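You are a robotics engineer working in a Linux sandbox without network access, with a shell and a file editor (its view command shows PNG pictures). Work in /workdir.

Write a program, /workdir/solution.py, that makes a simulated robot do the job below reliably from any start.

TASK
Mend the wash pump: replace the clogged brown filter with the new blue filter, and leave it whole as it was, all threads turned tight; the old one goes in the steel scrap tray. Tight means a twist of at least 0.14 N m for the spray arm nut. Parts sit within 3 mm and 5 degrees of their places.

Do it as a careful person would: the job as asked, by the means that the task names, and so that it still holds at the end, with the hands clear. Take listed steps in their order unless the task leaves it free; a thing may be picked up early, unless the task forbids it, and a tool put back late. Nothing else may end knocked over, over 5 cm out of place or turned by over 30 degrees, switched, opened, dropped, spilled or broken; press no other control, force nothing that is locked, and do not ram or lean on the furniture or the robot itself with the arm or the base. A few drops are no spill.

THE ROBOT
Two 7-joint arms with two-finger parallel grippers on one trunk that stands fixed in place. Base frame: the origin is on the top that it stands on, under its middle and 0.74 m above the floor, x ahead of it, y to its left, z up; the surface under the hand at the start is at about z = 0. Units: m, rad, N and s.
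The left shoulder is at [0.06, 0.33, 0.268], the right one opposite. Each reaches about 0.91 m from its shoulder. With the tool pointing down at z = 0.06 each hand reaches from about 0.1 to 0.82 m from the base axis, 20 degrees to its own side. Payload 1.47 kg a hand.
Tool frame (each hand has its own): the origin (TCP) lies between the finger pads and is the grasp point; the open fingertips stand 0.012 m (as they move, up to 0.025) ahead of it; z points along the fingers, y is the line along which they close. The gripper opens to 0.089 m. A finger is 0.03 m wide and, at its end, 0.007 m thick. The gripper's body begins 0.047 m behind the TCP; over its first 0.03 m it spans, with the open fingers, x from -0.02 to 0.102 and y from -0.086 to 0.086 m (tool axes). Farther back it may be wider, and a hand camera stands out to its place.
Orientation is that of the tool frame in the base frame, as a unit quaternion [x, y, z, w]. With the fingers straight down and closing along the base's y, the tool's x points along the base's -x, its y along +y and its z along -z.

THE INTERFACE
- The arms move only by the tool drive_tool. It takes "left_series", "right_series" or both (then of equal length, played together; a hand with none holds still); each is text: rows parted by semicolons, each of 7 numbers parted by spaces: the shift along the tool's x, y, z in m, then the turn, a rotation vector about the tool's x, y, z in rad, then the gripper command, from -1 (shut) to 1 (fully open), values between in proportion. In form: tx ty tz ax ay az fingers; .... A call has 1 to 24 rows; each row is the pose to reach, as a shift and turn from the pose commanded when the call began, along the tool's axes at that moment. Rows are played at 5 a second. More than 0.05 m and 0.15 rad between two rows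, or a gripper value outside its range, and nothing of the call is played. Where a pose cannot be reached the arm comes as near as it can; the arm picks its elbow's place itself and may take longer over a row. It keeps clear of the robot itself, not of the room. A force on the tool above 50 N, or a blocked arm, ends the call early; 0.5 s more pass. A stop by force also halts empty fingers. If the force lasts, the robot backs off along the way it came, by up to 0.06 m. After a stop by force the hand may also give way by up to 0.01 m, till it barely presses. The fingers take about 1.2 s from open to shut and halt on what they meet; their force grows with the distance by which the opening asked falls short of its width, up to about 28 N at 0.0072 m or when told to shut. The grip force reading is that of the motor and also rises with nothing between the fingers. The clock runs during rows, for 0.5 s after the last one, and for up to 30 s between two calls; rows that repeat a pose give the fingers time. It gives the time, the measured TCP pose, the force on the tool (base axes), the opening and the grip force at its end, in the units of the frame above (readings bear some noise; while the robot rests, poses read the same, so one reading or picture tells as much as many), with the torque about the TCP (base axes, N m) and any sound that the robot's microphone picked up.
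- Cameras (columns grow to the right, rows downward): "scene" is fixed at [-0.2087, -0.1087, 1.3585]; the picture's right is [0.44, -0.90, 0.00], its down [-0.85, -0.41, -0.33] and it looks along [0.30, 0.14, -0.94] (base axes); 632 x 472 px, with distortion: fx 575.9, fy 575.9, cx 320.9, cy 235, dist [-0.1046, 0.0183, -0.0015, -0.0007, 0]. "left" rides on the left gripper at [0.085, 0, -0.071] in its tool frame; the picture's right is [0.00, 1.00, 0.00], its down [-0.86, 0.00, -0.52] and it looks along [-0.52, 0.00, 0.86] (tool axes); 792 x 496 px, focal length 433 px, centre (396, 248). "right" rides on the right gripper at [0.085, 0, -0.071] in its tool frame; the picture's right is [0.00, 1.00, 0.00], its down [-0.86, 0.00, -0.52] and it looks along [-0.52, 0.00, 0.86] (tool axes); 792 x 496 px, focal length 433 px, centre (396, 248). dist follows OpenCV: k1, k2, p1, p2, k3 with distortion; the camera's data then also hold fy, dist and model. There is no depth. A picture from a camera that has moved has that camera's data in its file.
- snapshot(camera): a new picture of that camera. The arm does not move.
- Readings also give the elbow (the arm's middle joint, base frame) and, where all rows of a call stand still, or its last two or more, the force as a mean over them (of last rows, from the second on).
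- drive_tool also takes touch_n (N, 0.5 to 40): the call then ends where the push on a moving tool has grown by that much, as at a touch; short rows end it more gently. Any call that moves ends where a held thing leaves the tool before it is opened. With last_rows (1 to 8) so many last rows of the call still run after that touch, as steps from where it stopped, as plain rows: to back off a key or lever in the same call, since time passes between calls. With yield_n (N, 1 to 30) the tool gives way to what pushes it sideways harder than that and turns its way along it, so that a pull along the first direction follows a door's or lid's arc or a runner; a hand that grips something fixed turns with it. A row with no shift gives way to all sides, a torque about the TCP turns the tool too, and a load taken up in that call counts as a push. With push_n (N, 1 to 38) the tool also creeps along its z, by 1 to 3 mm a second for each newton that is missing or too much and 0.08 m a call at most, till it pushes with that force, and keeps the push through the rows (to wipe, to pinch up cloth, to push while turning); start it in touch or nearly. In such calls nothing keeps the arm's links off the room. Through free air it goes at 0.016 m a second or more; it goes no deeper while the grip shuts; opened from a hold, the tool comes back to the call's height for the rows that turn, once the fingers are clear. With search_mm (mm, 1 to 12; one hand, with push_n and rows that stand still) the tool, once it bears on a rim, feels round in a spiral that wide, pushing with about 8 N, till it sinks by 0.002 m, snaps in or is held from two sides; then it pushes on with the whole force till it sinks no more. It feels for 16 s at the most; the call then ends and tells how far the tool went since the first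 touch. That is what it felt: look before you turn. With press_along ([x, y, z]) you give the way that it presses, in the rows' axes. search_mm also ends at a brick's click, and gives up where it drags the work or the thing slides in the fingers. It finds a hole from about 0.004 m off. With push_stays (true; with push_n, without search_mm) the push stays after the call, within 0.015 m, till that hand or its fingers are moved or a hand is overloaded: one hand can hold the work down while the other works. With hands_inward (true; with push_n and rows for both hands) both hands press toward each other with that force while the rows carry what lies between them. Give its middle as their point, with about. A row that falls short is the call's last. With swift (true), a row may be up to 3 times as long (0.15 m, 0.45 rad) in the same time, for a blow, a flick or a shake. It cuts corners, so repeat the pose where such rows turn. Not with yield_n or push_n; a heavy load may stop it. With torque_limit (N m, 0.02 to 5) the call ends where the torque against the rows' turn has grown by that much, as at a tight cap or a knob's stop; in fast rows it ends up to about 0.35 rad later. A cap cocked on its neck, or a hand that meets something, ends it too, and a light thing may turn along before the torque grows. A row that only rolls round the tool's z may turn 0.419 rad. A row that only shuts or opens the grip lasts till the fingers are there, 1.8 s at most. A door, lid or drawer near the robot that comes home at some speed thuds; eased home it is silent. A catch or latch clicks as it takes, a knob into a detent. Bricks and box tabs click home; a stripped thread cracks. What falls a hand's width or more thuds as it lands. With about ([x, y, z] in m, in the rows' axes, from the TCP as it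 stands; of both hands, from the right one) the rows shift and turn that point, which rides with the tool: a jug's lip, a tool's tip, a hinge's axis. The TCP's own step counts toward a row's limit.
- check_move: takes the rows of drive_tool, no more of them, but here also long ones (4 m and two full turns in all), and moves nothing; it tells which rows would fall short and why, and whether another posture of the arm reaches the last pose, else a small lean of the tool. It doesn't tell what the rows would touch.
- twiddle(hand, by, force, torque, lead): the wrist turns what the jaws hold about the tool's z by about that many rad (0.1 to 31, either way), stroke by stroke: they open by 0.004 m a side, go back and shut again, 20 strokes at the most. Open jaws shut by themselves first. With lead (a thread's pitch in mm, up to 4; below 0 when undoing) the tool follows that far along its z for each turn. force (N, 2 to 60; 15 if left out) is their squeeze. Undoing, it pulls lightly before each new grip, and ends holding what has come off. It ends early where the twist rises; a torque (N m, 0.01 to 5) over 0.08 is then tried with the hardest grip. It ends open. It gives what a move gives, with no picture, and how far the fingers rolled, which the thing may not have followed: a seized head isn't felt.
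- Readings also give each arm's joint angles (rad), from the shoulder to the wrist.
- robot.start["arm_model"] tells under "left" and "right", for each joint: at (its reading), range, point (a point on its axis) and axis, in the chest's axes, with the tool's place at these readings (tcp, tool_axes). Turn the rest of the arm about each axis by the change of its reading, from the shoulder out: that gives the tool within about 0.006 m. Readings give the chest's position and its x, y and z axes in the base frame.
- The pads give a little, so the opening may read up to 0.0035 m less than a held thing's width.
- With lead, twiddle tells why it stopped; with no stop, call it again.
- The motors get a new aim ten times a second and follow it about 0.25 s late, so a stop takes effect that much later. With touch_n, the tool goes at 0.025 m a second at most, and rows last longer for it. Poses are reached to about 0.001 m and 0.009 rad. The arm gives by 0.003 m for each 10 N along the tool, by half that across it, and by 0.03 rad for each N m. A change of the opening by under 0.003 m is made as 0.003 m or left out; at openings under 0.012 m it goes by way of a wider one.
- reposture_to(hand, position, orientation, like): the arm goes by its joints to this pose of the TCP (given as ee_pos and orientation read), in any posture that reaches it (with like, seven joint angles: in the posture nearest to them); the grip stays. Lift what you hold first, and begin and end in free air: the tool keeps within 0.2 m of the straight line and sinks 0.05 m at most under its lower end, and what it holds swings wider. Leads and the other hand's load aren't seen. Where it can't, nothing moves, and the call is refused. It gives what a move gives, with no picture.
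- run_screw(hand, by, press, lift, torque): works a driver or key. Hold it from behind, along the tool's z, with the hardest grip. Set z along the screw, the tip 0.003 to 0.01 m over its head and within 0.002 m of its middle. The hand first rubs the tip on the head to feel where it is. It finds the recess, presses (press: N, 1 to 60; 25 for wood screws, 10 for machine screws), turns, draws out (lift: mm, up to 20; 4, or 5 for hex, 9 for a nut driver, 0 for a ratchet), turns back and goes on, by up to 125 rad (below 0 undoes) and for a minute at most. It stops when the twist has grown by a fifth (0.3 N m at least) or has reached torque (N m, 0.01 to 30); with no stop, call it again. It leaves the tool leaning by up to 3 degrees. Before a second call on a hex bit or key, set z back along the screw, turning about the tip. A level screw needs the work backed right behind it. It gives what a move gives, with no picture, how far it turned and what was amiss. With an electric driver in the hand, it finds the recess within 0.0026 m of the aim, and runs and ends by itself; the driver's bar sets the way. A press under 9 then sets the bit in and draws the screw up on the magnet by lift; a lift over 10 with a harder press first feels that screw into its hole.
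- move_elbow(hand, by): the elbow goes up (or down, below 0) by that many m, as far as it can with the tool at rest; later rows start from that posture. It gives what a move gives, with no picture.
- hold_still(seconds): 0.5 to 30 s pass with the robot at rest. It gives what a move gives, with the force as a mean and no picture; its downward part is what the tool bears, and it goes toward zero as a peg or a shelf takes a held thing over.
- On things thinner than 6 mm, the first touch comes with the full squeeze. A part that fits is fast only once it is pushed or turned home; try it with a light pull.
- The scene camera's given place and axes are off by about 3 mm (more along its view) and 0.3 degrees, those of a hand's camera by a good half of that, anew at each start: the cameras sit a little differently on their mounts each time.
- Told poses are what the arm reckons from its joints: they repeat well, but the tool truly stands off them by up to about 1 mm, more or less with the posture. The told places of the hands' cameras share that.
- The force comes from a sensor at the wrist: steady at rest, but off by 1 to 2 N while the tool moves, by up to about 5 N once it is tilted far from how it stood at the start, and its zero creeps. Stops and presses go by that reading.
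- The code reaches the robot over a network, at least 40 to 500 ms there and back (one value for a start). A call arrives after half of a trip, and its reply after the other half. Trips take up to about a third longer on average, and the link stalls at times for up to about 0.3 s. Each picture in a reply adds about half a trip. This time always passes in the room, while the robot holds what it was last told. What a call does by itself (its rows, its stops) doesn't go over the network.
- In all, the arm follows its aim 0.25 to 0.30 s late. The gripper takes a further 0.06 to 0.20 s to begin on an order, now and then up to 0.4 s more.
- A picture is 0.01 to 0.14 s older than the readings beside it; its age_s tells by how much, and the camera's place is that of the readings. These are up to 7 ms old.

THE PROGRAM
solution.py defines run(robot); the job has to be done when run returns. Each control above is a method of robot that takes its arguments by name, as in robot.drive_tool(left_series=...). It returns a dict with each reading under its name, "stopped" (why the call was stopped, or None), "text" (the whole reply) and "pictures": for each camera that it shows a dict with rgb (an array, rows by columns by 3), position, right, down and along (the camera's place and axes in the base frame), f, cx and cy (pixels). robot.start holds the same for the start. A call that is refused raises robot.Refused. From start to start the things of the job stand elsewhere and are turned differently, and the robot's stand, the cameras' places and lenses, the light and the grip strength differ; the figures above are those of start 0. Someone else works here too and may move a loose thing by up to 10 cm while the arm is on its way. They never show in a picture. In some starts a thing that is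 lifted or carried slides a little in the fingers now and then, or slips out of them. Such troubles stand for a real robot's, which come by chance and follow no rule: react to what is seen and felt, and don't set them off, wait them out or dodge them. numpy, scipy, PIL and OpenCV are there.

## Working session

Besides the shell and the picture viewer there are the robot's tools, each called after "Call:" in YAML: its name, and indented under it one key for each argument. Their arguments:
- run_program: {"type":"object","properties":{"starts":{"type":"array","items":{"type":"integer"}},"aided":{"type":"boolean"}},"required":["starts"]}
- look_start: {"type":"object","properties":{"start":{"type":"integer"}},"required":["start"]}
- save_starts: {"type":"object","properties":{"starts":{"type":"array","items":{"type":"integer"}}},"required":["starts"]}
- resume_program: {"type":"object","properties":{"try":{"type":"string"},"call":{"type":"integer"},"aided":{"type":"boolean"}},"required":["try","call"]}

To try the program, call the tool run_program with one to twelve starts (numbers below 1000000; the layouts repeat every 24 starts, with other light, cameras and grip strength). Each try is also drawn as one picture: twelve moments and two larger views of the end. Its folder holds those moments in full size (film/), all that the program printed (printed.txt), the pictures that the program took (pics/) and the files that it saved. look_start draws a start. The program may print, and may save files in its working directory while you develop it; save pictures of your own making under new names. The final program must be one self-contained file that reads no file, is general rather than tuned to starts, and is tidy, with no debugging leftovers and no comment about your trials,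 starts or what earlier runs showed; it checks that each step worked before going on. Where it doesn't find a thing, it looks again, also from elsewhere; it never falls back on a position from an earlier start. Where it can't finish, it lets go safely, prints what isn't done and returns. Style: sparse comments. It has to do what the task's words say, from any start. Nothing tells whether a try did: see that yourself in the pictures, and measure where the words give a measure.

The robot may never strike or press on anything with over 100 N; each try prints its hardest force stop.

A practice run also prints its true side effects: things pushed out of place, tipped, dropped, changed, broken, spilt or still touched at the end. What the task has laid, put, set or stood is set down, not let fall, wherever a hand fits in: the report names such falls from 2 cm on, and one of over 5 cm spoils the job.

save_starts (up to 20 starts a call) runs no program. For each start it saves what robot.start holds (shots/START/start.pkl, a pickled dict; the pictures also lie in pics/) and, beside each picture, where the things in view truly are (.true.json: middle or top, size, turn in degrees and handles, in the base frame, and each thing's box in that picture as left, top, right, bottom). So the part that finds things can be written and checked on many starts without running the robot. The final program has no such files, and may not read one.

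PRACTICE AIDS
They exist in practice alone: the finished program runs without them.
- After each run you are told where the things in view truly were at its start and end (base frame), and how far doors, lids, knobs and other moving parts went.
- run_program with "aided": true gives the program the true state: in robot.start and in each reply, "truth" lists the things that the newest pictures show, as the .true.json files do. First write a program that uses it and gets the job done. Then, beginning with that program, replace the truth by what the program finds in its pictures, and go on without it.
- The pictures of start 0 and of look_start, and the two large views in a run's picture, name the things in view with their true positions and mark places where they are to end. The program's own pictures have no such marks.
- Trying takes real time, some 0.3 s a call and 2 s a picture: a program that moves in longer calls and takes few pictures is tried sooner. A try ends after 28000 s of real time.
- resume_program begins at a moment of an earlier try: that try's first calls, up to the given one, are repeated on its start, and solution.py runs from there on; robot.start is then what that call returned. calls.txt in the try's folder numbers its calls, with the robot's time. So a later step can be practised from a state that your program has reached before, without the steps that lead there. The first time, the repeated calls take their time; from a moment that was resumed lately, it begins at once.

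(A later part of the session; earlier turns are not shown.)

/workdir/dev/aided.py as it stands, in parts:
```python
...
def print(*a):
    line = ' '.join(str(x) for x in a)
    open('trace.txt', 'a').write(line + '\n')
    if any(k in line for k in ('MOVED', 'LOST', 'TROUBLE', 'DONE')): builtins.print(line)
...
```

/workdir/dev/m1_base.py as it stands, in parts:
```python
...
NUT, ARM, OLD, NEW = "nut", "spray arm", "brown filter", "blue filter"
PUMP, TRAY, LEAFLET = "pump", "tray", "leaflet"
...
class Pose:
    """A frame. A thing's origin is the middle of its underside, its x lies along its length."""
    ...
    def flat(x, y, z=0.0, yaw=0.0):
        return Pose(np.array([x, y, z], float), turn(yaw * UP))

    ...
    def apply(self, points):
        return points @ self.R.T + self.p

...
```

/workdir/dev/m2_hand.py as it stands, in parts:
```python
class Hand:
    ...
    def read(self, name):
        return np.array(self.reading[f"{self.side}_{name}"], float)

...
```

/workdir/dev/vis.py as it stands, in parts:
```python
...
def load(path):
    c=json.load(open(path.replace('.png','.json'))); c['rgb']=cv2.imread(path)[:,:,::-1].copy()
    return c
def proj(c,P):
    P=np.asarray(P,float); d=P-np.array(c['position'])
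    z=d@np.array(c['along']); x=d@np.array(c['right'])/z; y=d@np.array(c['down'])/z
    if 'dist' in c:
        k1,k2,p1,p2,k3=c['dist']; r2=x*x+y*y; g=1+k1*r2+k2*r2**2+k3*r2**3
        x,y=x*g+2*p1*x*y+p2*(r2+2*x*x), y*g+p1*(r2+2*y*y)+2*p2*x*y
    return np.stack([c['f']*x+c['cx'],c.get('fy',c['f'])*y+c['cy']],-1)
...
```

```bash
cd /workdir/dev; cat vis.py; ls /workdir/runs; ls /workdir/runs/012_start6 | head -80
```

```text
import numpy as np, cv2, json, pickle
def load(path):
    c=json.load(open(path.replace('.png','.json'))); c['rgb']=cv2.imread(path)[:,:,::-1].copy()
    return c
def proj(c,P):
    P=np.asarray(P,float); d=P-np.array(c['position'])
    z=d@np.array(c['along']); x=d@np.array(c['right'])/z; y=d@np.array(c['down'])/z
    if 'dist' in c:
        k1,k2,p1,p2,k3=c['dist']; r2=x*x+y*y; g=1+k1*r2+k2*r2**2+k3*r2**3
        x,y=x*g+2*p1*x*y+p2*(r2+2*x*x), y*g+p1*(r2+2*y*y)+2*p2*x*y
    return np.stack([c['f']*x+c['cx'],c.get('fy',c['f'])*y+c['cy']],-1)
def ortho(c,z,x0,x1,y0,y1,res):
    X,Y=np.meshgrid(np.arange(x1,x0,-res),np.arange(y1,y0,-res),indexing='ij')
    uv=proj(c,np.stack([X,Y,np.full_like(X,z)],-1)).astype(np.float32)
    return cv2.remap(c['rgb'],uv[...,0],uv[...,1],cv2.INTER_LINEAR)
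def grid(im,x0,x1,y0,y1,res,step=0.1):
    im=im.copy()
    for x in np.arange(np.ceil(x0/step)*step,x1,step):
        r=int(round((x1-x)/res)); cv2.line(im,(0,r),(im.shape[1],r),(255,0,0),1); cv2.putText(im,'%.2f'%x,(2,r-2),0,0.4,(255,255,0),1)
    for y in np.arange(np.ceil(y0/step)*step,y1,step):
        r=int(round((y1-y)/res)); cv2.line(im,(r,0),(r,im.shape[0]),(255,0,0),1); cv2.putText(im,'%.2f'%y,(r+2,12),0,0.4,(255,255,0),1)
    return im
def unproj(c,uv,z):
    uv=np.asarray(uv,float).reshape(-1,2)
    K=np.array([[c['f'],0,c['cx']],[0,c.get('fy',c['f']),c['cy']],[0,0,1]])
    n=cv2.undistortPoints(uv[:,None],K,np.array(c.get('dist',[0,0,0,0,0]),float))[:,0]
    d=n[:,:1]*np.array(c['right'])+n[:,1:]*np.array(c['down'])+np.array(c['along'])
    p=np.array(c['position']); return p+d*((z-p[2])/d[:,2])[:,None]
003_start0
004_start0
005_start0
006_start0
007_start0
008_start0
009_start0
010_start0
011_start1
011_start16
011_start22
011_start8
012_start1
012_start10
012_start11
012_start12
012_start13
012_start2
012_start3
012_start4
012_start5
012_start6
012_start7
012_start9
calls.txt
calls2.txt
d000_survey.jpg
d001_survey.jpg
d002_survey.jpg
d003_survey.jpg
d004_survey.jpg
d005_survey.jpg
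d006_survey.jpg
d007_calib.jpg
d008_calib.jpg
d009_calib.jpg
d010_calib.jpg
d011_hover_nut.jpg
d012_near_nut.jpg
d013_at_nut.jpg
d014_grip_nut.jpg
d015_stroke.jpg
d016_stroke.jpg
d017_stroke.jpg
d018_off.jpg
d019_lift_nut.jpg
d020_over_nut.jpg
d021_down_nut.jpg
d022_left_nut.jpg
d023_hover_spr.jpg
d024_near_spr.jpg
d025_at_spr.jpg
d026_grip_spr.jpg
d027_lift_spr.jpg
d028_over_spr.jpg
d029_down_spr.jpg
d030_left_spr.jpg
d031_hover_bro.jpg
d032_near_bro.jpg
d033_at_bro.jpg
d034_grip_bro.jpg
d035_lift_bro.jpg
d036_over_bro.jpg
d037_down_bro.jpg
d038_left_bro.jpg
d039_bare.jpg
d040_hover_blu.jpg
d041_near_blu.jpg
d042_at_blu.jpg
d043_grip_blu.jpg
d044_lift_blu.jpg
d045_over_blu.jpg
d046_down_blu.jpg
d047_left_blu.jpg
d048_hover_spr.jpg
d049_near_spr.jpg
d050_at_spr.jpg
d051_grip_spr.jpg
d052_lift_spr.jpg
d053_over_spr.jpg
d054_down_spr.jpg
d055_left_spr.jpg
d056_hover_nut.jpg
d057_near_nut.jpg
d058_at_nut.jpg
d059_grip_nut.jpg
d060_lift_nut.jpg
d061_over_nut.jpg
d062_over_nut.jpg
d063_down_nut.jpg
d064_stroke.jpg
d065_stroke.jpg
d066_stroke.jpg
d067_end.jpg
film
film.png
log.json
pics
printed.txt
solution.py
trace.txt
```

```bash
cd /workdir/runs; cat 012_start6/trace.txt | cut -c1-220; echo ------; grep -v stroke 012_start9/trace.txt | cut -c1-200 | tail -45
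```

```text
grip nut 0.0381 26.9 [-0.2  0.2  0.2] lean [0. 0. 0.] [ 0.621 -0.962  0.469  3.014  0.431  1.075 -0.328]
  inhand nut grip_nut [-0.3  0.4 26.3] tilt 0 w 0.0381 t 78.4
  stroke 0 [-0.1  3.8  2.4] [ 0.09  0.01 -0.01] fast True 0.0 [0.4 1.1 0.2]
  stroke 1 [1.7 4.  1.7] [0.27 0.38 0.01] fast True 0.0 [0.5 1.7 0.2]
  stroke 2 [4.9 1.5 1.8] [0.   0.08 0.04] fast True 0.0 [1.  0.3 0.5]
  stroke 3 [3.5 0.9 0.9] [ 0.11 -0.04 -0.02] fast True 0.0 [0.6 0.1 0. ]
  stroke 4 [-0.2  4.3  3.2] [ 0.02  0.01 -0.01] fast True 0.0 [-0.4  1.3  0.3]
  stroke 5 [2.9 4.7 2.9] [ 0.02  0.   -0.02] fast True 0.0 [0.4 0.5 0.6]
  stroke 6 [ 0.6 -0.1 -1.4] [ 0.06 -0.02 -0.02] fast True 0.0 [-0.2  0.4  0.3]
  stroke 7 [ 0.9 -0.1  0.4] [ 0.04 -0.01 -0.01] fast True 0.0 [ 0.2 -0.1  0. ]
  stroke 8 [-0.1  0.7  0.8] [ 0.04 -0.01  0.  ] fast True 0.0001 [-0.1  0.1  0. ]
  stroke 9 [ 0.3 -0.2  0.1] [ 0.06 -0.11  0.02] fast False 0.0041 [ 0.   0.  -0.1]
  inhand nut off [-1.1 -0.3 27. ] tilt 1 w 0.0374 t 194.4
  inhand nut lift_nut [-1.  -0.3 26.3] tilt 1 w 0.0374 t 195.9
spot nut [0.3   0.23  0.026] 15.0
  inhand nut over_nut [-0.7  0.5 26.9] tilt 0 w 0.0374 t 201.3
put nut table True dz -0.0001 [-0.1  0.1  0.5]
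  inhand nut down_nut [-0.4  1.4 25.9] tilt 0 w 0.0374 t 204.0
grip spray arm 0.042 27.6 [-0.3  0.1  0.5] lean [0. 0. 0.] [ 1.176 -0.836 -0.199  3.077 -0.197  0.897 -0.407]
  inhand spray arm grip_spr [ 0.1 -0.1 26.1] tilt 0 w 0.042 t 222.6
  inhand spray arm lift_spr [ 0.1  0.4 26.9] tilt 0 w 0.042 t 225.0
spot spray arm [0.36  0.4   0.026] 60.0
  inhand spray arm over_spr [-0.7  1.2 26.1] tilt 1 w 0.042 t 237.4
put spray arm table True dz -0.0002 [-0.5  0.1  0.8]
  inhand spray arm down_spr [-1.   1.5 25.8] tilt 0 w 0.042 t 240.2
grip brown filter 0.0399 28.0 [-0.1  0.2  0.4] lean [0. 0. 0.] [ 1.03  -0.733 -0.007  3.115 -0.01   0.764  0.009]
  inhand brown filter grip_bro [ 1.1  0.2 32.9] tilt 0 w 0.0399 t 261.2
  inhand brown filter lift_bro [ 0.6  0.4 32.6] tilt 0 w 0.0399 t 264.2
  inhand brown filter over_bro [ 1.   0.7 32.9] tilt 0 w 0.0399 t 272.1
put brown filter tray True dz -0.0005 [-0.3  0.1  0.5]
  inhand brown filter down_bro [ 1.4  1.1 32.4] tilt 0 w 0.0399 t 275.4
grip blue filter 0.0392 28.2 [ 0.  -0.3  0.4] lean [ 0.  -0.2  0. ] [ 0.138 -0.508 -0.59   3.075 -0.426  0.749  0.281]
  inhand blue filter grip_blu [ 6.1  1.  35. ] tilt 0 w 0.0392 t 298.6
  inhand blue filter lift_blu [ 6.3  0.5 35. ] tilt 0 w 0.0392 t 300.6
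  inhand blue filter over_blu [ 6.1  0.1 35.6] tilt 0 w 0.0392 t 307.9
put blue filter pump True dz -0.0004 [ 0.5  0.1 -0.2]
  inhand blue filter down_blu [ 6.7  0.1 34.5] tilt 0 w 0.0392 t 312.9
grip spray arm 0.042 27.1 [ 0.1 -0.1  0.4] lean [ 0.  0. -0.] [ 0.195 -0.059 -0.436  2.824 -0.075  0.375  0.873]
  inhand spray arm grip_spr [ 0.7  0.5 25.6] tilt 0 w 0.042 t 331.6
  inhand spray arm lift_spr [ 0.2  0.6 26.2] tilt 0 w 0.042 t 333.4
  inhand spray arm over_spr [ 0.7  0.5 26.2] tilt 0 w 0.042 t 343.2
put spray arm pump True dz 0.0008 [-0.7  0.4  1. ]
  inhand spray arm down_spr [ 1.1  0.3 26.4] tilt 0 w 0.042 t 347.0
grip nut 0.0371 26.8 [-0.1  0.   0.4] lean [0. 0. 0.] [ 0.747 -0.223 -0.422  2.981 -0.262  0.38   0.175]
  inhand nut grip_nut [-0.7  0.7 26.1] tilt 0 w 0.0371 t 368.5
  inhand nut lift_nut [-0.1  0.6 26.1] tilt 0 w 0.0371 t 370.3
  inhand nut over_nut [ 0.3  0.3 29.9] tilt 0 w 0.0371 t 374.2
  inhand nut over_nut [-0.1  0.1 30. ] tilt 0 w 0.0371 t 376.3
put nut pump True dz 0.0093 [-0.4 -0.3  0.7]
  inhand nut down_nut [-0.2  0.5 29.2] tilt 0 w 0.0371 t 378.6
  stroke 0 [-5.4  2.9  2.6] [-0.11 -0.03  0.03] 
  stroke 1 [5.4 1.8 0.1] [ 0.04 -0.22  0.03] 
  stroke 2 [5.5 6.2 0.8] [ 0.02 -0.19  0.03] 
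  stroke 3 [ 2.   5.  -0.1] [ 0.09 -0.11  0.01] 
  stroke 4 [4.7 3.6 1.7] [ 0.03 -0.06  0.04] 
  stroke 5 [-0.8  3.6  1.3] [ 0.13 -0.02  0.02] 
  stroke 6 [1.1 5.8 3. ] [ 0.04 -0.09  0.03] 
  stroke 7 [5.3 4.9 0.1] [ 0.23 -0.21  0.03] 
  stroke 8 [1.3 5.5 3.9] [ 0.25 -0.01  0.04] 
  stroke 9 [ 0.4 -0.9  0.5] [ 0.06 -0.11 -0.12] stopped in row 7 (left hand): the torque grew by the amount 
     [-0.02 -0.07  0.16]
     [-0.02 -0.05  0.2 ]
     [-0.01 -0.05  0.14]
     [-0.03 -0.05  0.2 ]
     [-0.02 -0.07  0.25]
DONE
------
spot nut [0.29  0.04  0.026] -45.0
  inhand nut over_nut [-0.1  0.8 25.5] tilt 0 w 0.0375 t 234.5
put nut table True dz -0.0003 [-0.4  0.5  0.9]
  inhand nut down_nut [ 0.2  0.6 25.7] tilt 0 w 0.0375 t 238.0
grip spray arm 0.042 27.2 [-0.1  0.2  0.2] lean [0. 0. 0.] [ 0.997 -0.822  0.037  3.081  0.03   0.883 -0.574]
  inhand spray arm grip_spr [-0.1 -0.3 25.5] tilt 0 w 0.042 t 258.8
  inhand spray arm lift_spr [ 0.3 -1.  25.8] tilt 0 w 0.042 t 262.0
spot spray arm [0.28  0.42  0.026] 15.0
  inhand spray arm over_spr [ 0.5 -0.4 25.9] tilt 0 w 0.042 t 272.1
put spray arm table True dz -0.0007 [-0.4  0.6  0.7]
  inhand spray arm down_spr [-0.1  0.  25.3] tilt 0 w 0.042 t 275.5
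grip brown filter 0.04 27.1 [0.2 0.1 0.3] lean [0. 0. 0.] [ 0.941 -0.742  0.124  3.117  0.12   0.763 -0.077]
  inhand brown filter grip_bro [-0.2 -0.4 33.5] tilt 0 w 0.04 t 298.5
  inhand brown filter lift_bro [-0.3 -0.5 33.2] tilt 0 w 0.04 t 302.1
  inhand brown filter over_bro [ 0.3  1.4 33.9] tilt 0 w 0.04 t 311.7
put brown filter tray True dz -0.0007 [0.4 0.4 0.7]
  inhand brown filter down_bro [ 0.   1.  32.8] tilt 0 w 0.04 t 315.6
grip blue filter 0.0395 27.0 [-0.1  0.   0.7] lean [ 0.  -0.1  0. ] [-0.45  -0.49  -0.696  3.063 -0.546  0.646  0.356]
  inhand blue filter grip_blu [ 3.6  0.1 34.5] tilt 0 w 0.0395 t 352.9
  inhand blue filter lift_blu [ 3.3 -0.3 34.4] tilt 0 w 0.0395 t 355.6
  inhand blue filter over_blu [ 3.5 -0.1 34.9] tilt 0 w 0.0395 t 362.1
search e first touch: [0.0004, -0.0017, -0.0022]
chest position: [0.0001, -0.0, 0.2678]
chest axes: [[1.0, 0.0, 0.0], [0.0, 1.0, 0.0], [0.0, 0.0, 1.0]]
head pan, tilt: [0.414, 1.175]
stopped in row 1 (left hand): it sank and bears again, or is held from two sides; the commanded pose is now the measured one
put blue filter pump True dz -0.0002 [0.  0.6 0.9]
  inhand blue filter down_blu [ 3.4  0.5 34.3] tilt 0 w 0.0395 t 382.2
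grip spray arm 0.042 26.7 [0.7 0.  0.3] lean [0. 0. 0.] [-0.021 -0.319 -0.508  3.056 -0.412  0.391  0.134]
  inhand spray arm grip_spr [-0.5 -0.4 26.1] tilt 0 w 0.042 t 402.4
  inhand spray arm lift_spr [ 0.1 -0.5 25.7] tilt 0 w 0.042 t 404.8
  inhand spray arm over_spr [-1.  -0.5 26.8] tilt 0 w 0.042 t 418.1
put spray arm pump True dz 0.0105 [-0.7  0.  -0.7]
  inhand spray arm down_spr [-0.2 -0.8 26.6] tilt 0 w 0.042 t 422.1
  MOVED spray arm [0.171 0.15  0.086] -> [0.169 0.15  0.076] yaw -90 tilt 0 at left_spr 426.2
grip nut 0.0372 27.6 [ 0.1  0.3 -0.1] lean [0. 0. 0.] [ 0.82   0.106  0.08   2.613 -0.019  0.422  0.017]
  inhand nut grip_nut [ 0.2  0.8 26.7] tilt 0 w 0.0372 t 446.4
  inhand nut lift_nut [-0.5  0.6 26.5] tilt 0 w 0.0372 t 448.8
  inhand nut over_nut [ 0.  -0.5 27.1] tilt 0 w 0.0372 t 457.7
put nut pump True dz 0.0099 [0.1 0.7 0.4]
  inhand nut down_nut [ 0.1 -0.7 26.6] tilt 0 w 0.0372 t 460.6
     [0.02 0.05 0.21]
     [0.03 0.03 0.22]
     [-0.03  0.08  0.24]
DONE
```

```bash
cd /workdir/runs; grep -v stroke 012_start11/trace.txt | cut -c1-200 | tail -30; for d in 012_start*; do echo $d $(grep -c unwind $d/trace.txt) $(grep -c 'search' $d/trace.txt) $(grep -c 'refused' $d/trace.txt) $(grep -c 'touched on' $d/trace.txt) $(grep -c 'stopped' $d/trace.txt); grep -h -E 'MOVED|LOST|^put' $d/trace.txt | cut -c1-120 | grep -E 'MOVED|LOST|pump'; done
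```

```text
grip nut 0.0381 23.9 [-0.8 -0.3  0. ] lean [0. 0. 0.] [ 0.494 -1.031  0.606  3.009  0.569  1.138 -0.45 ]
  inhand nut grip_nut [ 0.2 -0.1 26.3] tilt 0 w 0.0381 t 66.0
  inhand nut off [ 0.2 -0.3 27.7] tilt 1 w 0.0376 t 170.0
  inhand nut lift_nut [-0.2 -0.1 27.4] tilt 1 w 0.0376 t 170.8
spot nut [0.29  0.04  0.026] -45.0
  inhand nut over_nut [-0.  -0.4 26.8] tilt 1 w 0.0376 t 176.5
put nut table True dz 0.0009 [0.1 0.1 0.5]
  inhand nut down_nut [-0.5  0.2 26.9] tilt 0 w 0.0376 t 178.7
grip spray arm 0.042 23.5 [-0.1 -0.2  0.4] lean [0. 0. 0.] [ 1.031 -0.824 -0.009  3.079 -0.014  0.887 -0.543]
  inhand spray arm grip_spr [ 0.5  0.3 26.1] tilt 0 w 0.042 t 194.1
  lift stopped stopped in row 6 (left hand): the held thing left the tool; the commanded pose is now the measured one
  inhand spray arm lift_spr [ 1.1  0.3 77.6] tilt 0 w 0.0204 t 195.8
  LOST spray arm [0.17  0.15  0.076] 0 hand [0.1696 0.1511 0.1535]
grip spray arm 0.042 23.0 [ 0.4 -0.6  0.1] lean [0. 0. 0.] [ 1.021 -0.827 -0.003  3.081  0.     0.885 -0.55 ]
  inhand spray arm grip_spr [ 0.1 -0.  26.2] tilt 0 w 0.042 t 208.8
  inhand spray arm lift_spr [ 0.5 -0.4 26.1] tilt 0 w 0.042 t 210.7
spot spray arm [0.3   0.32  0.026] 0.0
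  inhand spray arm over_spr [-0.2 -0.  30.2] tilt 2 w 0.042 t 216.9
012_start1 0 0 0 0 1
put blue filter pump True dz 0.0001 [0.1 0.  0.1]
put spray arm pump True dz -0.0004 [ 0.  -0.2  0.5]
put nut pump True dz 0.01 [ 0.4 -0.4  0.7]
012_start10 0 0 0 0 1
put blue filter pump True dz -0.0002 [-0.1  0.4  1. ]
put spray arm pump True dz -0.0001 [0.1 0.  1. ]
put nut pump True dz 0.01 [0.3 0.4 0.8]
012_start11 0 0 0 0 1
  LOST spray arm [0.17  0.15  0.076] 0 hand [0.1696 0.1511 0.1535]
012_start12 0 1 0 0 2
put blue filter pump True dz 0.0001 [ 0.  -0.4  0.1]
put spray arm pump True dz -0.0004 [-0.6 -0.1  0.5]
put nut pump True dz 0.0099 [ 0.  -0.1  0.6]
012_start13 0 0 0 0 1
put blue filter pump True dz 0.0 [-0.3  0.1  1.3]
put spray arm pump True dz -0.0002 [-0.4 -0.1  0.8]
put nut pump True dz 0.0099 [ 0.1 -0.5  1.4]
012_start2 0 0 0 0 1
put blue filter pump True dz 0.0 [-0.4 -0.1  1.1]
put spray arm pump True dz -0.0 [-0.3 -0.1  1.2]
put nut pump True dz 0.01 [ 0.  -0.6  0.4]
012_start3 0 0 0 0 1
put blue filter pump True dz -0.0002 [ 0.1 -0.6  1.1]
put spray arm pump True dz -0.0003 [-0.2 -0.1  0.6]
put nut pump True dz 0.0099 [ 0.2 -0.4  0.6]
012_start4 0 0 0 0 1
put blue filter pump True dz 0.0 [0.  0.2 0.4]
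put spray arm pump True dz 0.0002 [-0.1  0.5  0.9]
put nut pump True dz 0.01 [ 0.3 -0.4  0.9]
012_start5 0 0 0 0 1
  MOVED blue filter [0.226 0.411 0.   ] -> [0.312 0.418 0.   ] yaw -25 tilt 0 at near_blu 251.0
put blue filter pump True dz 0.0001 [-0.3  0.3  0. ]
put spray arm pump True dz -0.0002 [-0.5  0.8  1. ]
put nut pump True dz 0.01 [-0.2  0.4  1. ]
012_start6 0 0 0 0 1
put blue filter pump True dz -0.0004 [ 0.5  0.1 -0.2]
put spray arm pump True dz 0.0008 [-0.7  0.4  1. ]
put nut pump True dz 0.0093 [-0.4 -0.3  0.7]
012_start7 0 0 0 0 1
put blue filter pump True dz -0.0001 [-0.3  0.3  1.4]
  MOVED spray arm [0.329 0.24  0.   ] -> [0.346 0.334 0.   ] yaw -57 tilt 0 at near_spr 349.3
put spray arm pump True dz 0.0002 [-0.7  0.7  0.9]
put nut pump True dz 0.0099 [-0.5 -0.7  0.1]
012_start9 0 1 0 0 2
put blue filter pump True dz -0.0002 [0.  0.6 0.9]
put spray arm pump True dz 0.0105 [-0.7  0.  -0.7]
  MOVED spray arm [0.171 0.15  0.086] -> [0.169 0.15  0.076] yaw -90 tilt 0 at left_spr 426.2
put nut pump True dz 0.0099 [0.1 0.7 0.4]
```

```bash
cd /workdir/dev; cat > mont.py <<'E'
import sys, cv2, numpy as np, glob
def mont(files, out, cols=3, scale=0.66):
    ims=[]
    for f in files:
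        im=cv2.imread(f) if isinstance(f,str) else f
        im=cv2.resize(im,(int(792*scale),int(496*scale)),interpolation=cv2.INTER_AREA)
        if isinstance(f,str): cv2.putText(im,'/'.join(f.split('/')[-2:])[4:-4],(4,14),0,0.45,(0,0,255),1)
        ims.append(im)
    while len(ims)%cols: ims.append(np.zeros_like(ims[0]))
    cv2.imwrite(out,np.vstack([np.hstack(ims[i:i+cols]) for i in range(0,len(ims),cols)]))
if __name__=='__main__':
    mont(sys.argv[3:],sys.argv[1],int(sys.argv[2]))
E
python mont.py /tmp/a.png 3 /workdir/runs/012_start6/d00{1,2,3,4,5,7,8,9}_*.jpg /workdir/runs/012_start6/d01{1,2,3,9}_*.jpg
```

```text
(no output)
```

View /tmp/a.png

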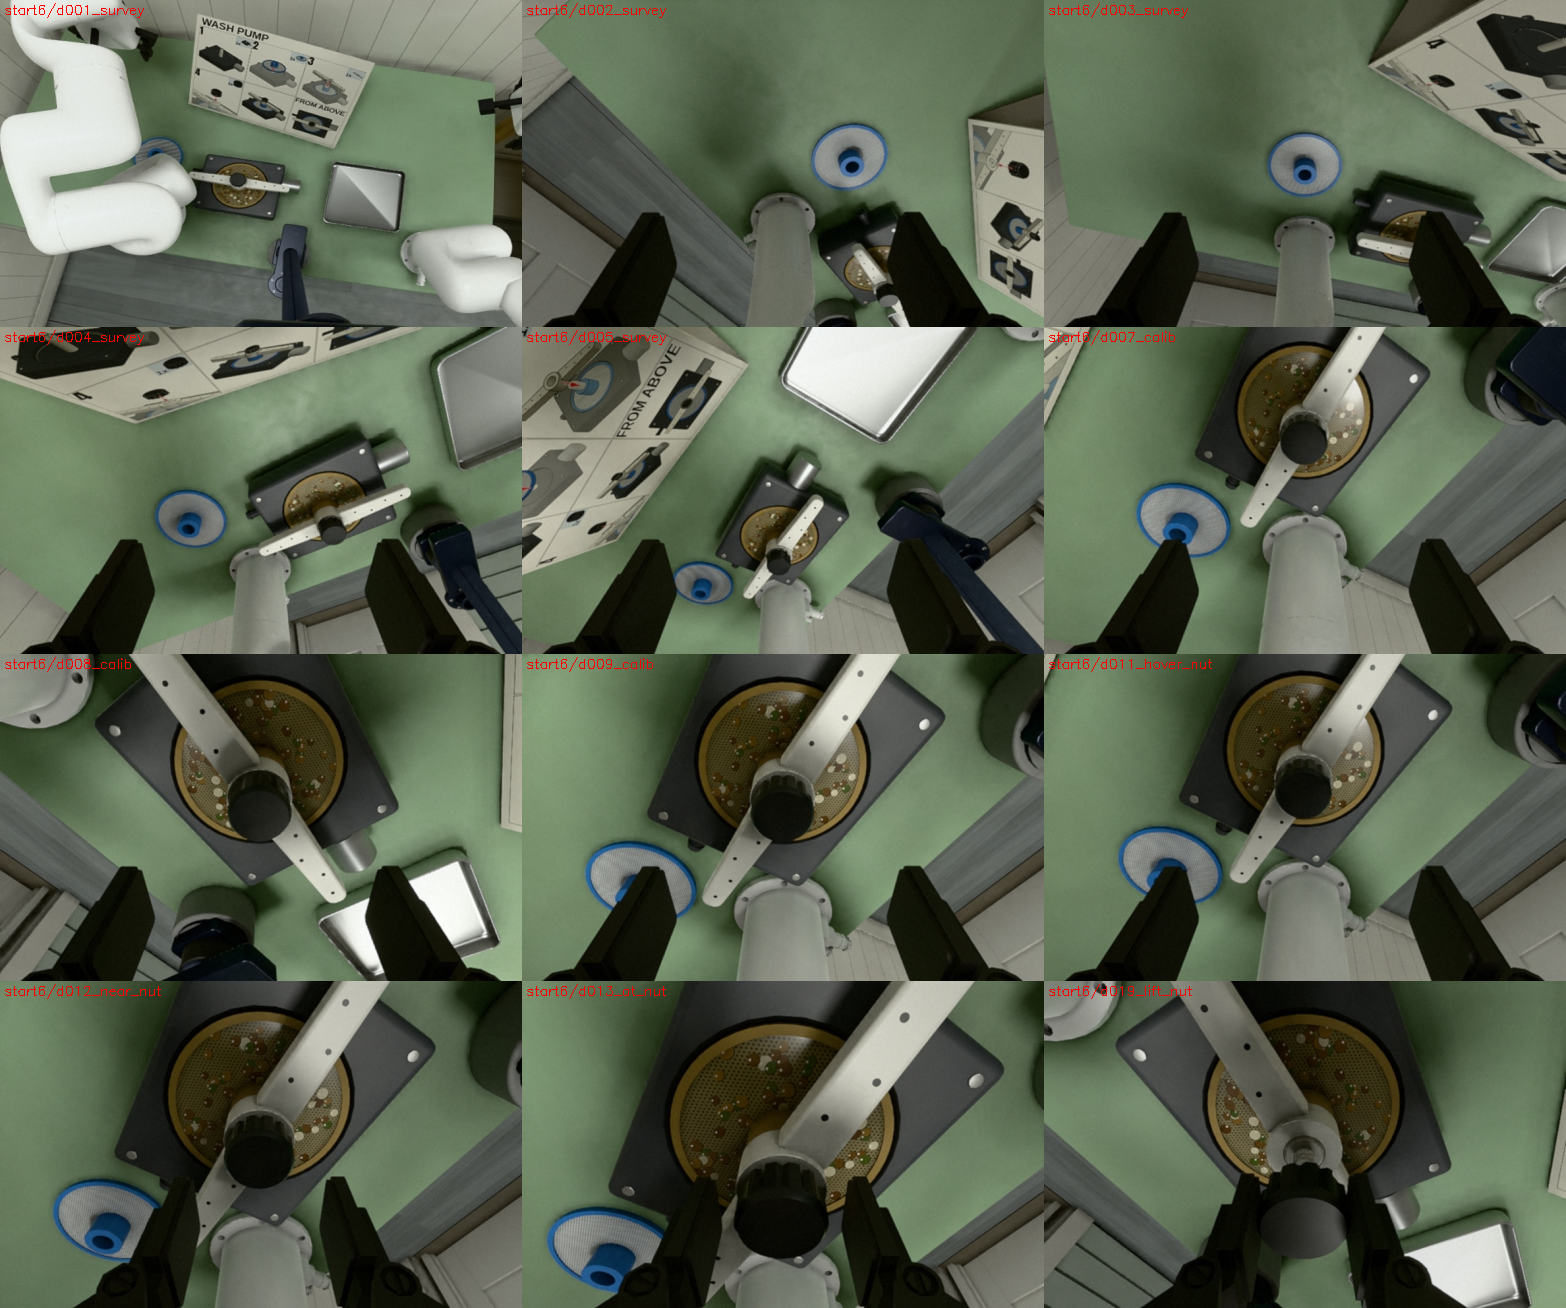

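```bash
cd /workdir/dev; R=/workdir/runs/012_start9; python mont.py /tmp/a.png 3 $R/*over_nut* $R/*hover_spr* $R/*bare* $R/*hover_blu* $R/*over_blu* $R/*over_bro* ; ls $R/*over_* | wc -l;  python mont.py /tmp/b.png 4 /workdir/runs/012_start*/d004_*.jpg  /workdir/runs/011_start*/d004_*.jpg
```

```text
12
```

View /tmp/a.png

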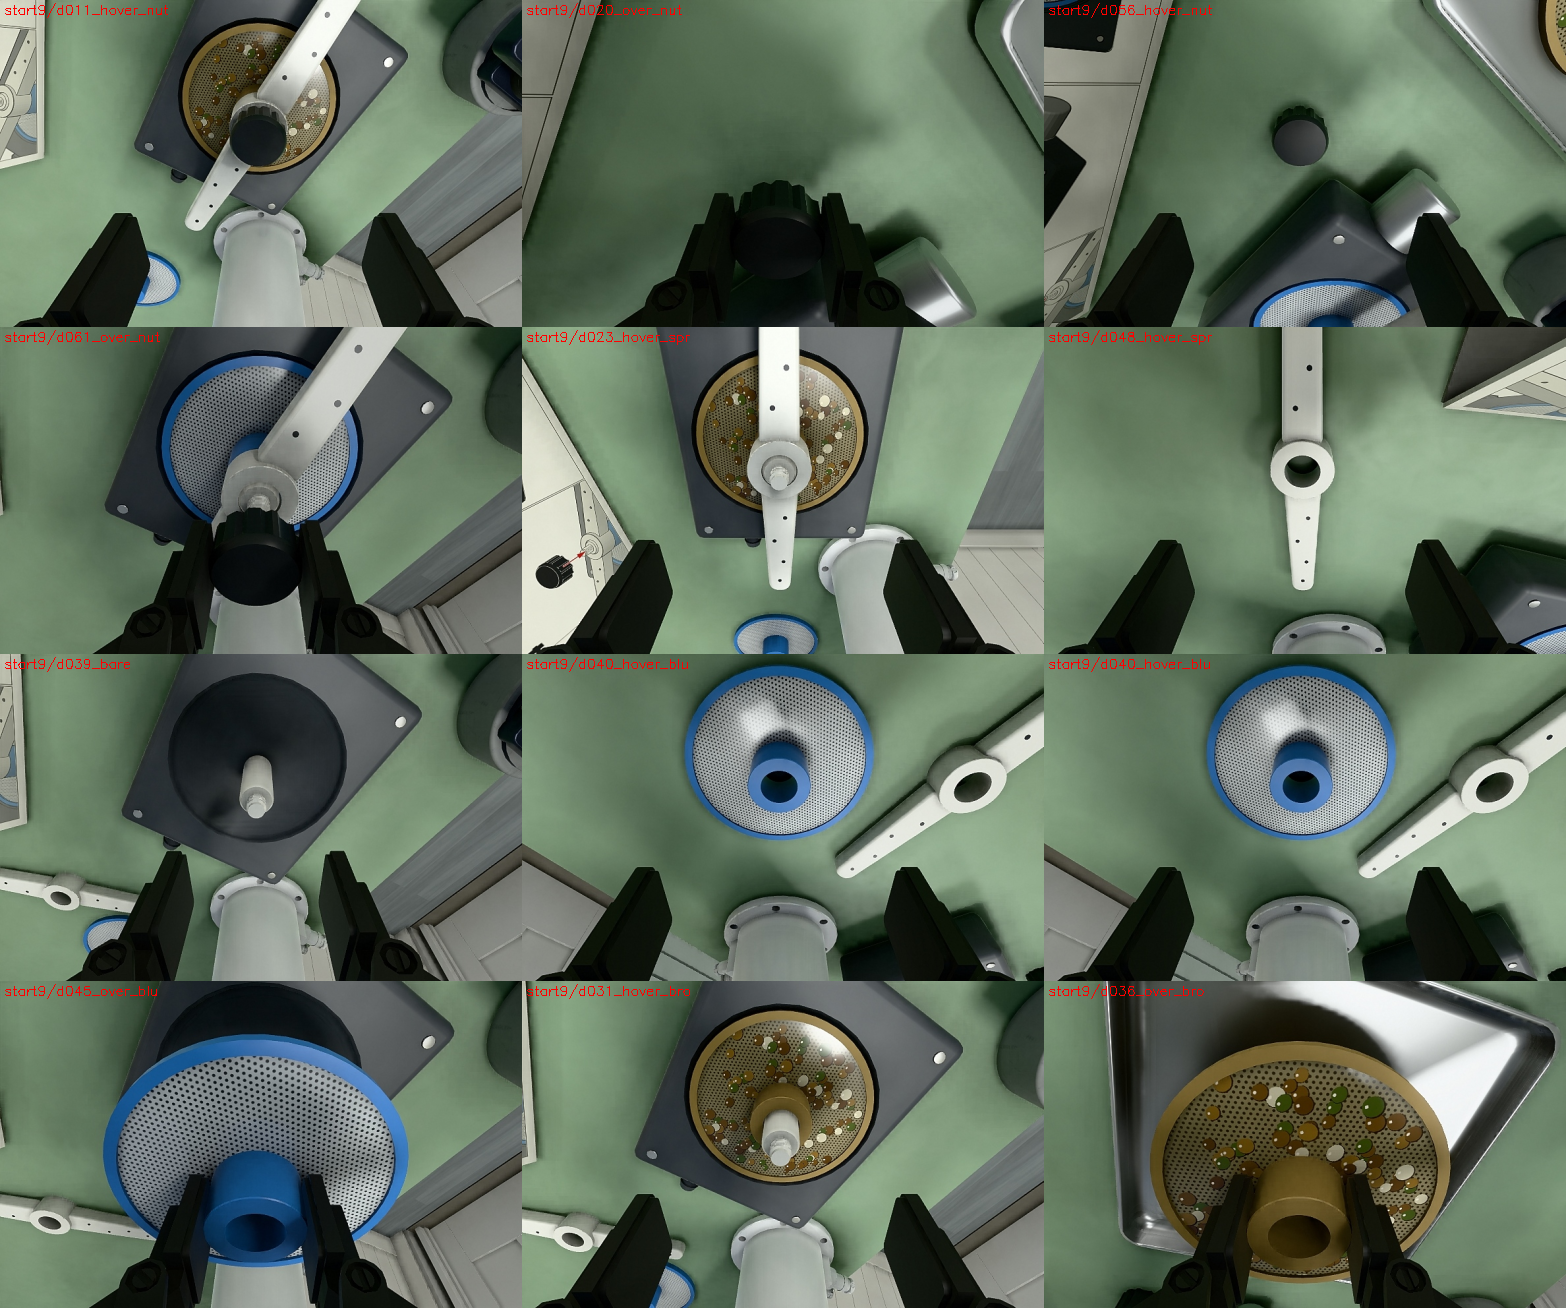

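View /tmp/b.png

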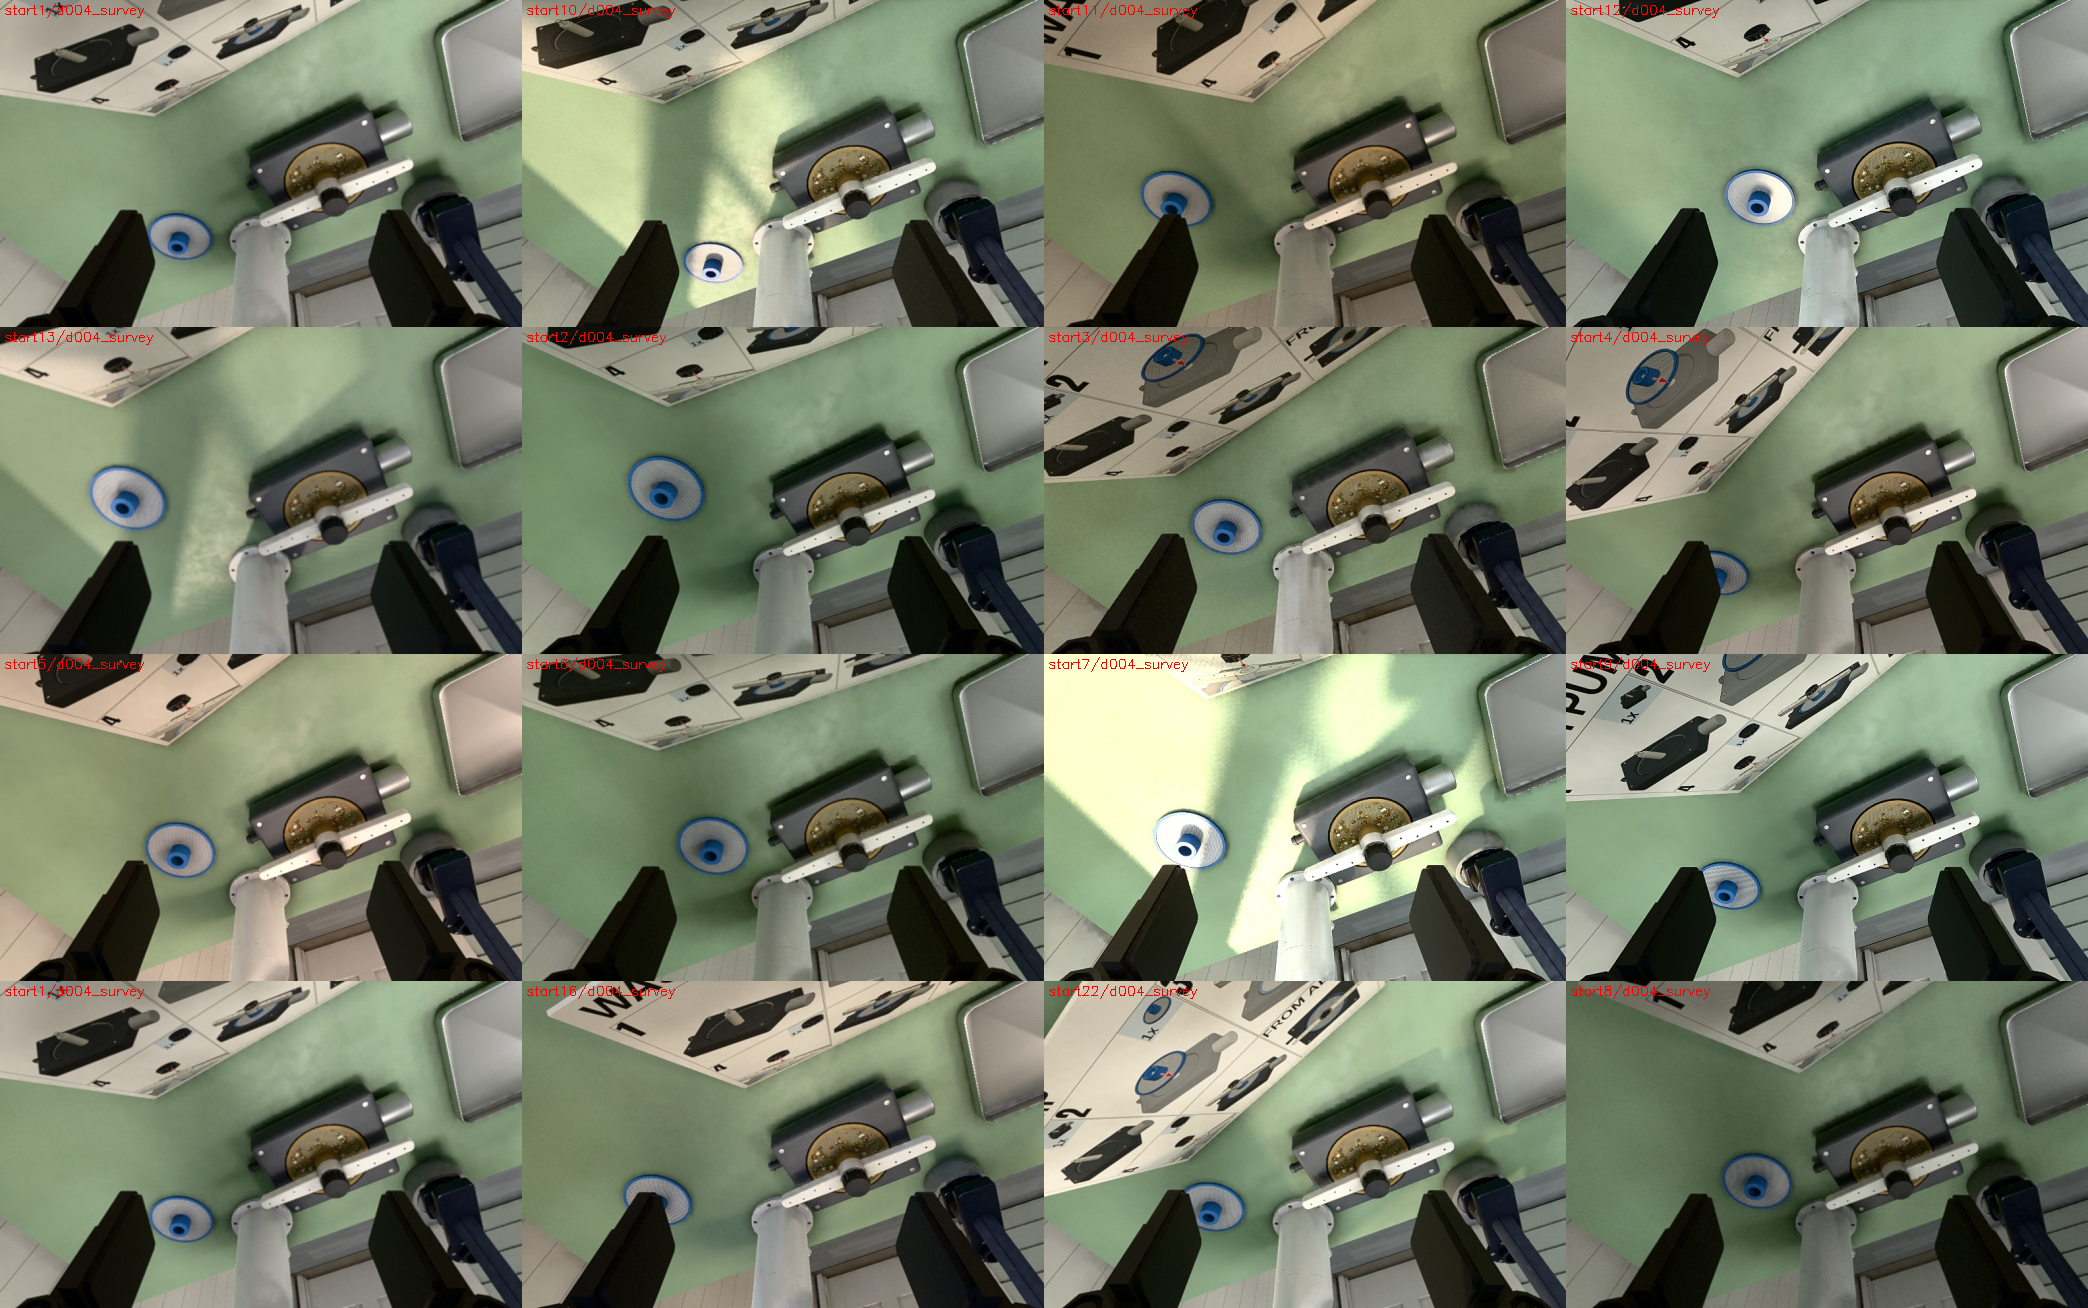

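```bash
cd /workdir/dev; cat > data.py <<'E'
import json, glob, cv2, numpy as np
exec(open('/workdir/dev/m1_base.py').read())
NAMES = {'spray arm nut': NUT, 'white spray arm': ARM, 'clogged brown filter': OLD, 'blue filter': NEW,
         'wash pump': PUMP, 'steel scrap tray': TRAY, 'leaflet': LEAFLET}
def true_poses(truth):
    out = {}
    for t in truth:
        n = NAMES.get(t['name'])
        if not n: continue
        p = Pose.flat(t['centre'][0], t['centre'][1], t['foot_top_z'][0], np.radians(t['yaw']))
        if n == PUMP: p = p @ Pose.flat(-0.009, 0, 0)
        out[n] = p
    return out
def run_log(d):
    log = json.load(open(d + '/log.json')); known = {}
    for e in log:
        known = {**known, **true_poses(e['truth'])}
        e['things'] = known; e['dir'] = d; e['tag'] = e['name'][5:]
        e['tool'] = Pose(np.array(e['tcp']), np.array(e['R']))
    return log
def picture(e):
    p = dict(e['pic']); p['rgb'] = cv2.imread(f"{e['dir']}/{e['name']}.jpg")[:, :, ::-1].copy(); return p
RUNS = sorted(glob.glob('/workdir/runs/012_start*')) + sorted(glob.glob('/workdir/runs/011_start*'))
E
python - <<'E'
exec(open('/workdir/dev/data.py').read())
import vis
L=run_log('/workdir/runs/012_start9')
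print(L[4]['pic']); print(L[4]['truth'][:2])
def o(tag,name,z,half,k=0,n=520):
    e=[e for e in L if e['tag']==tag][k]; t=e['things'][name]; p=picture(e)
    g=np.linspace(half,-half,n); U,V=np.meshgrid(g,g,indexing='ij')
    uv=vis.proj(p,t.apply(np.stack([U,V,np.full_like(U,z)],-1))).astype(np.float32)
    im=cv2.remap(p['rgb'],uv[...,0],uv[...,1],cv2.INTER_CUBIC)[:,:,::-1].copy()
    for a in np.arange(-0.2,0.2,0.01):
        r=int((half-a)/2/half*(n-1)); l=14 if abs(a*100)%5<.01 or abs(a*100)%5>4.99 else 6
        cv2.line(im,(0,r),(l,r),(0,0,255)); cv2.line(im,(r,0),(r,l),(0,0,255))
    return im
ims=[o('bare',PUMP,.05,.13),o('near_blu',NEW,.005,.08),o('hover_spr',ARM,.016,.13,1),o('near_nut',NUT,.02,.04,1),o('survey',TRAY,.022,.13,5),o('near_spr',ARM,.022,.04,1)]
cv2.imwrite('/tmp/a.png',np.vstack([np.hstack(ims[:3]),np.hstack(ims[3:])]))
E
```

```text
{'position': [0.4514, 0.1146, 0.4306], 'right': [-0.4856, -0.8742, -0.0079], 'down': [-0.7508, 0.4123, 0.516], 'along': [-0.4478, 0.2565, -0.8565], 'f': 433.0, 'cx': 396.0, 'cy': 248.0, 'age_s': 0.042}
[{'name': 'blue filter', 'centre': [0.178, 0.498, 0.015], 'size': [0.13, 0.13, 0.03], 'yaw': -57.0, 'tilt': 0, 'foot_top_z': [0.0, 0.03]}, {'name': 'white spray arm', 'centre': [0.17, 0.15, 0.087], 'size': [0.24, 0.042, 0.022], 'yaw': -90.0, 'tilt': 0, 'foot_top_z': [0.076, 0.098]}]
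```

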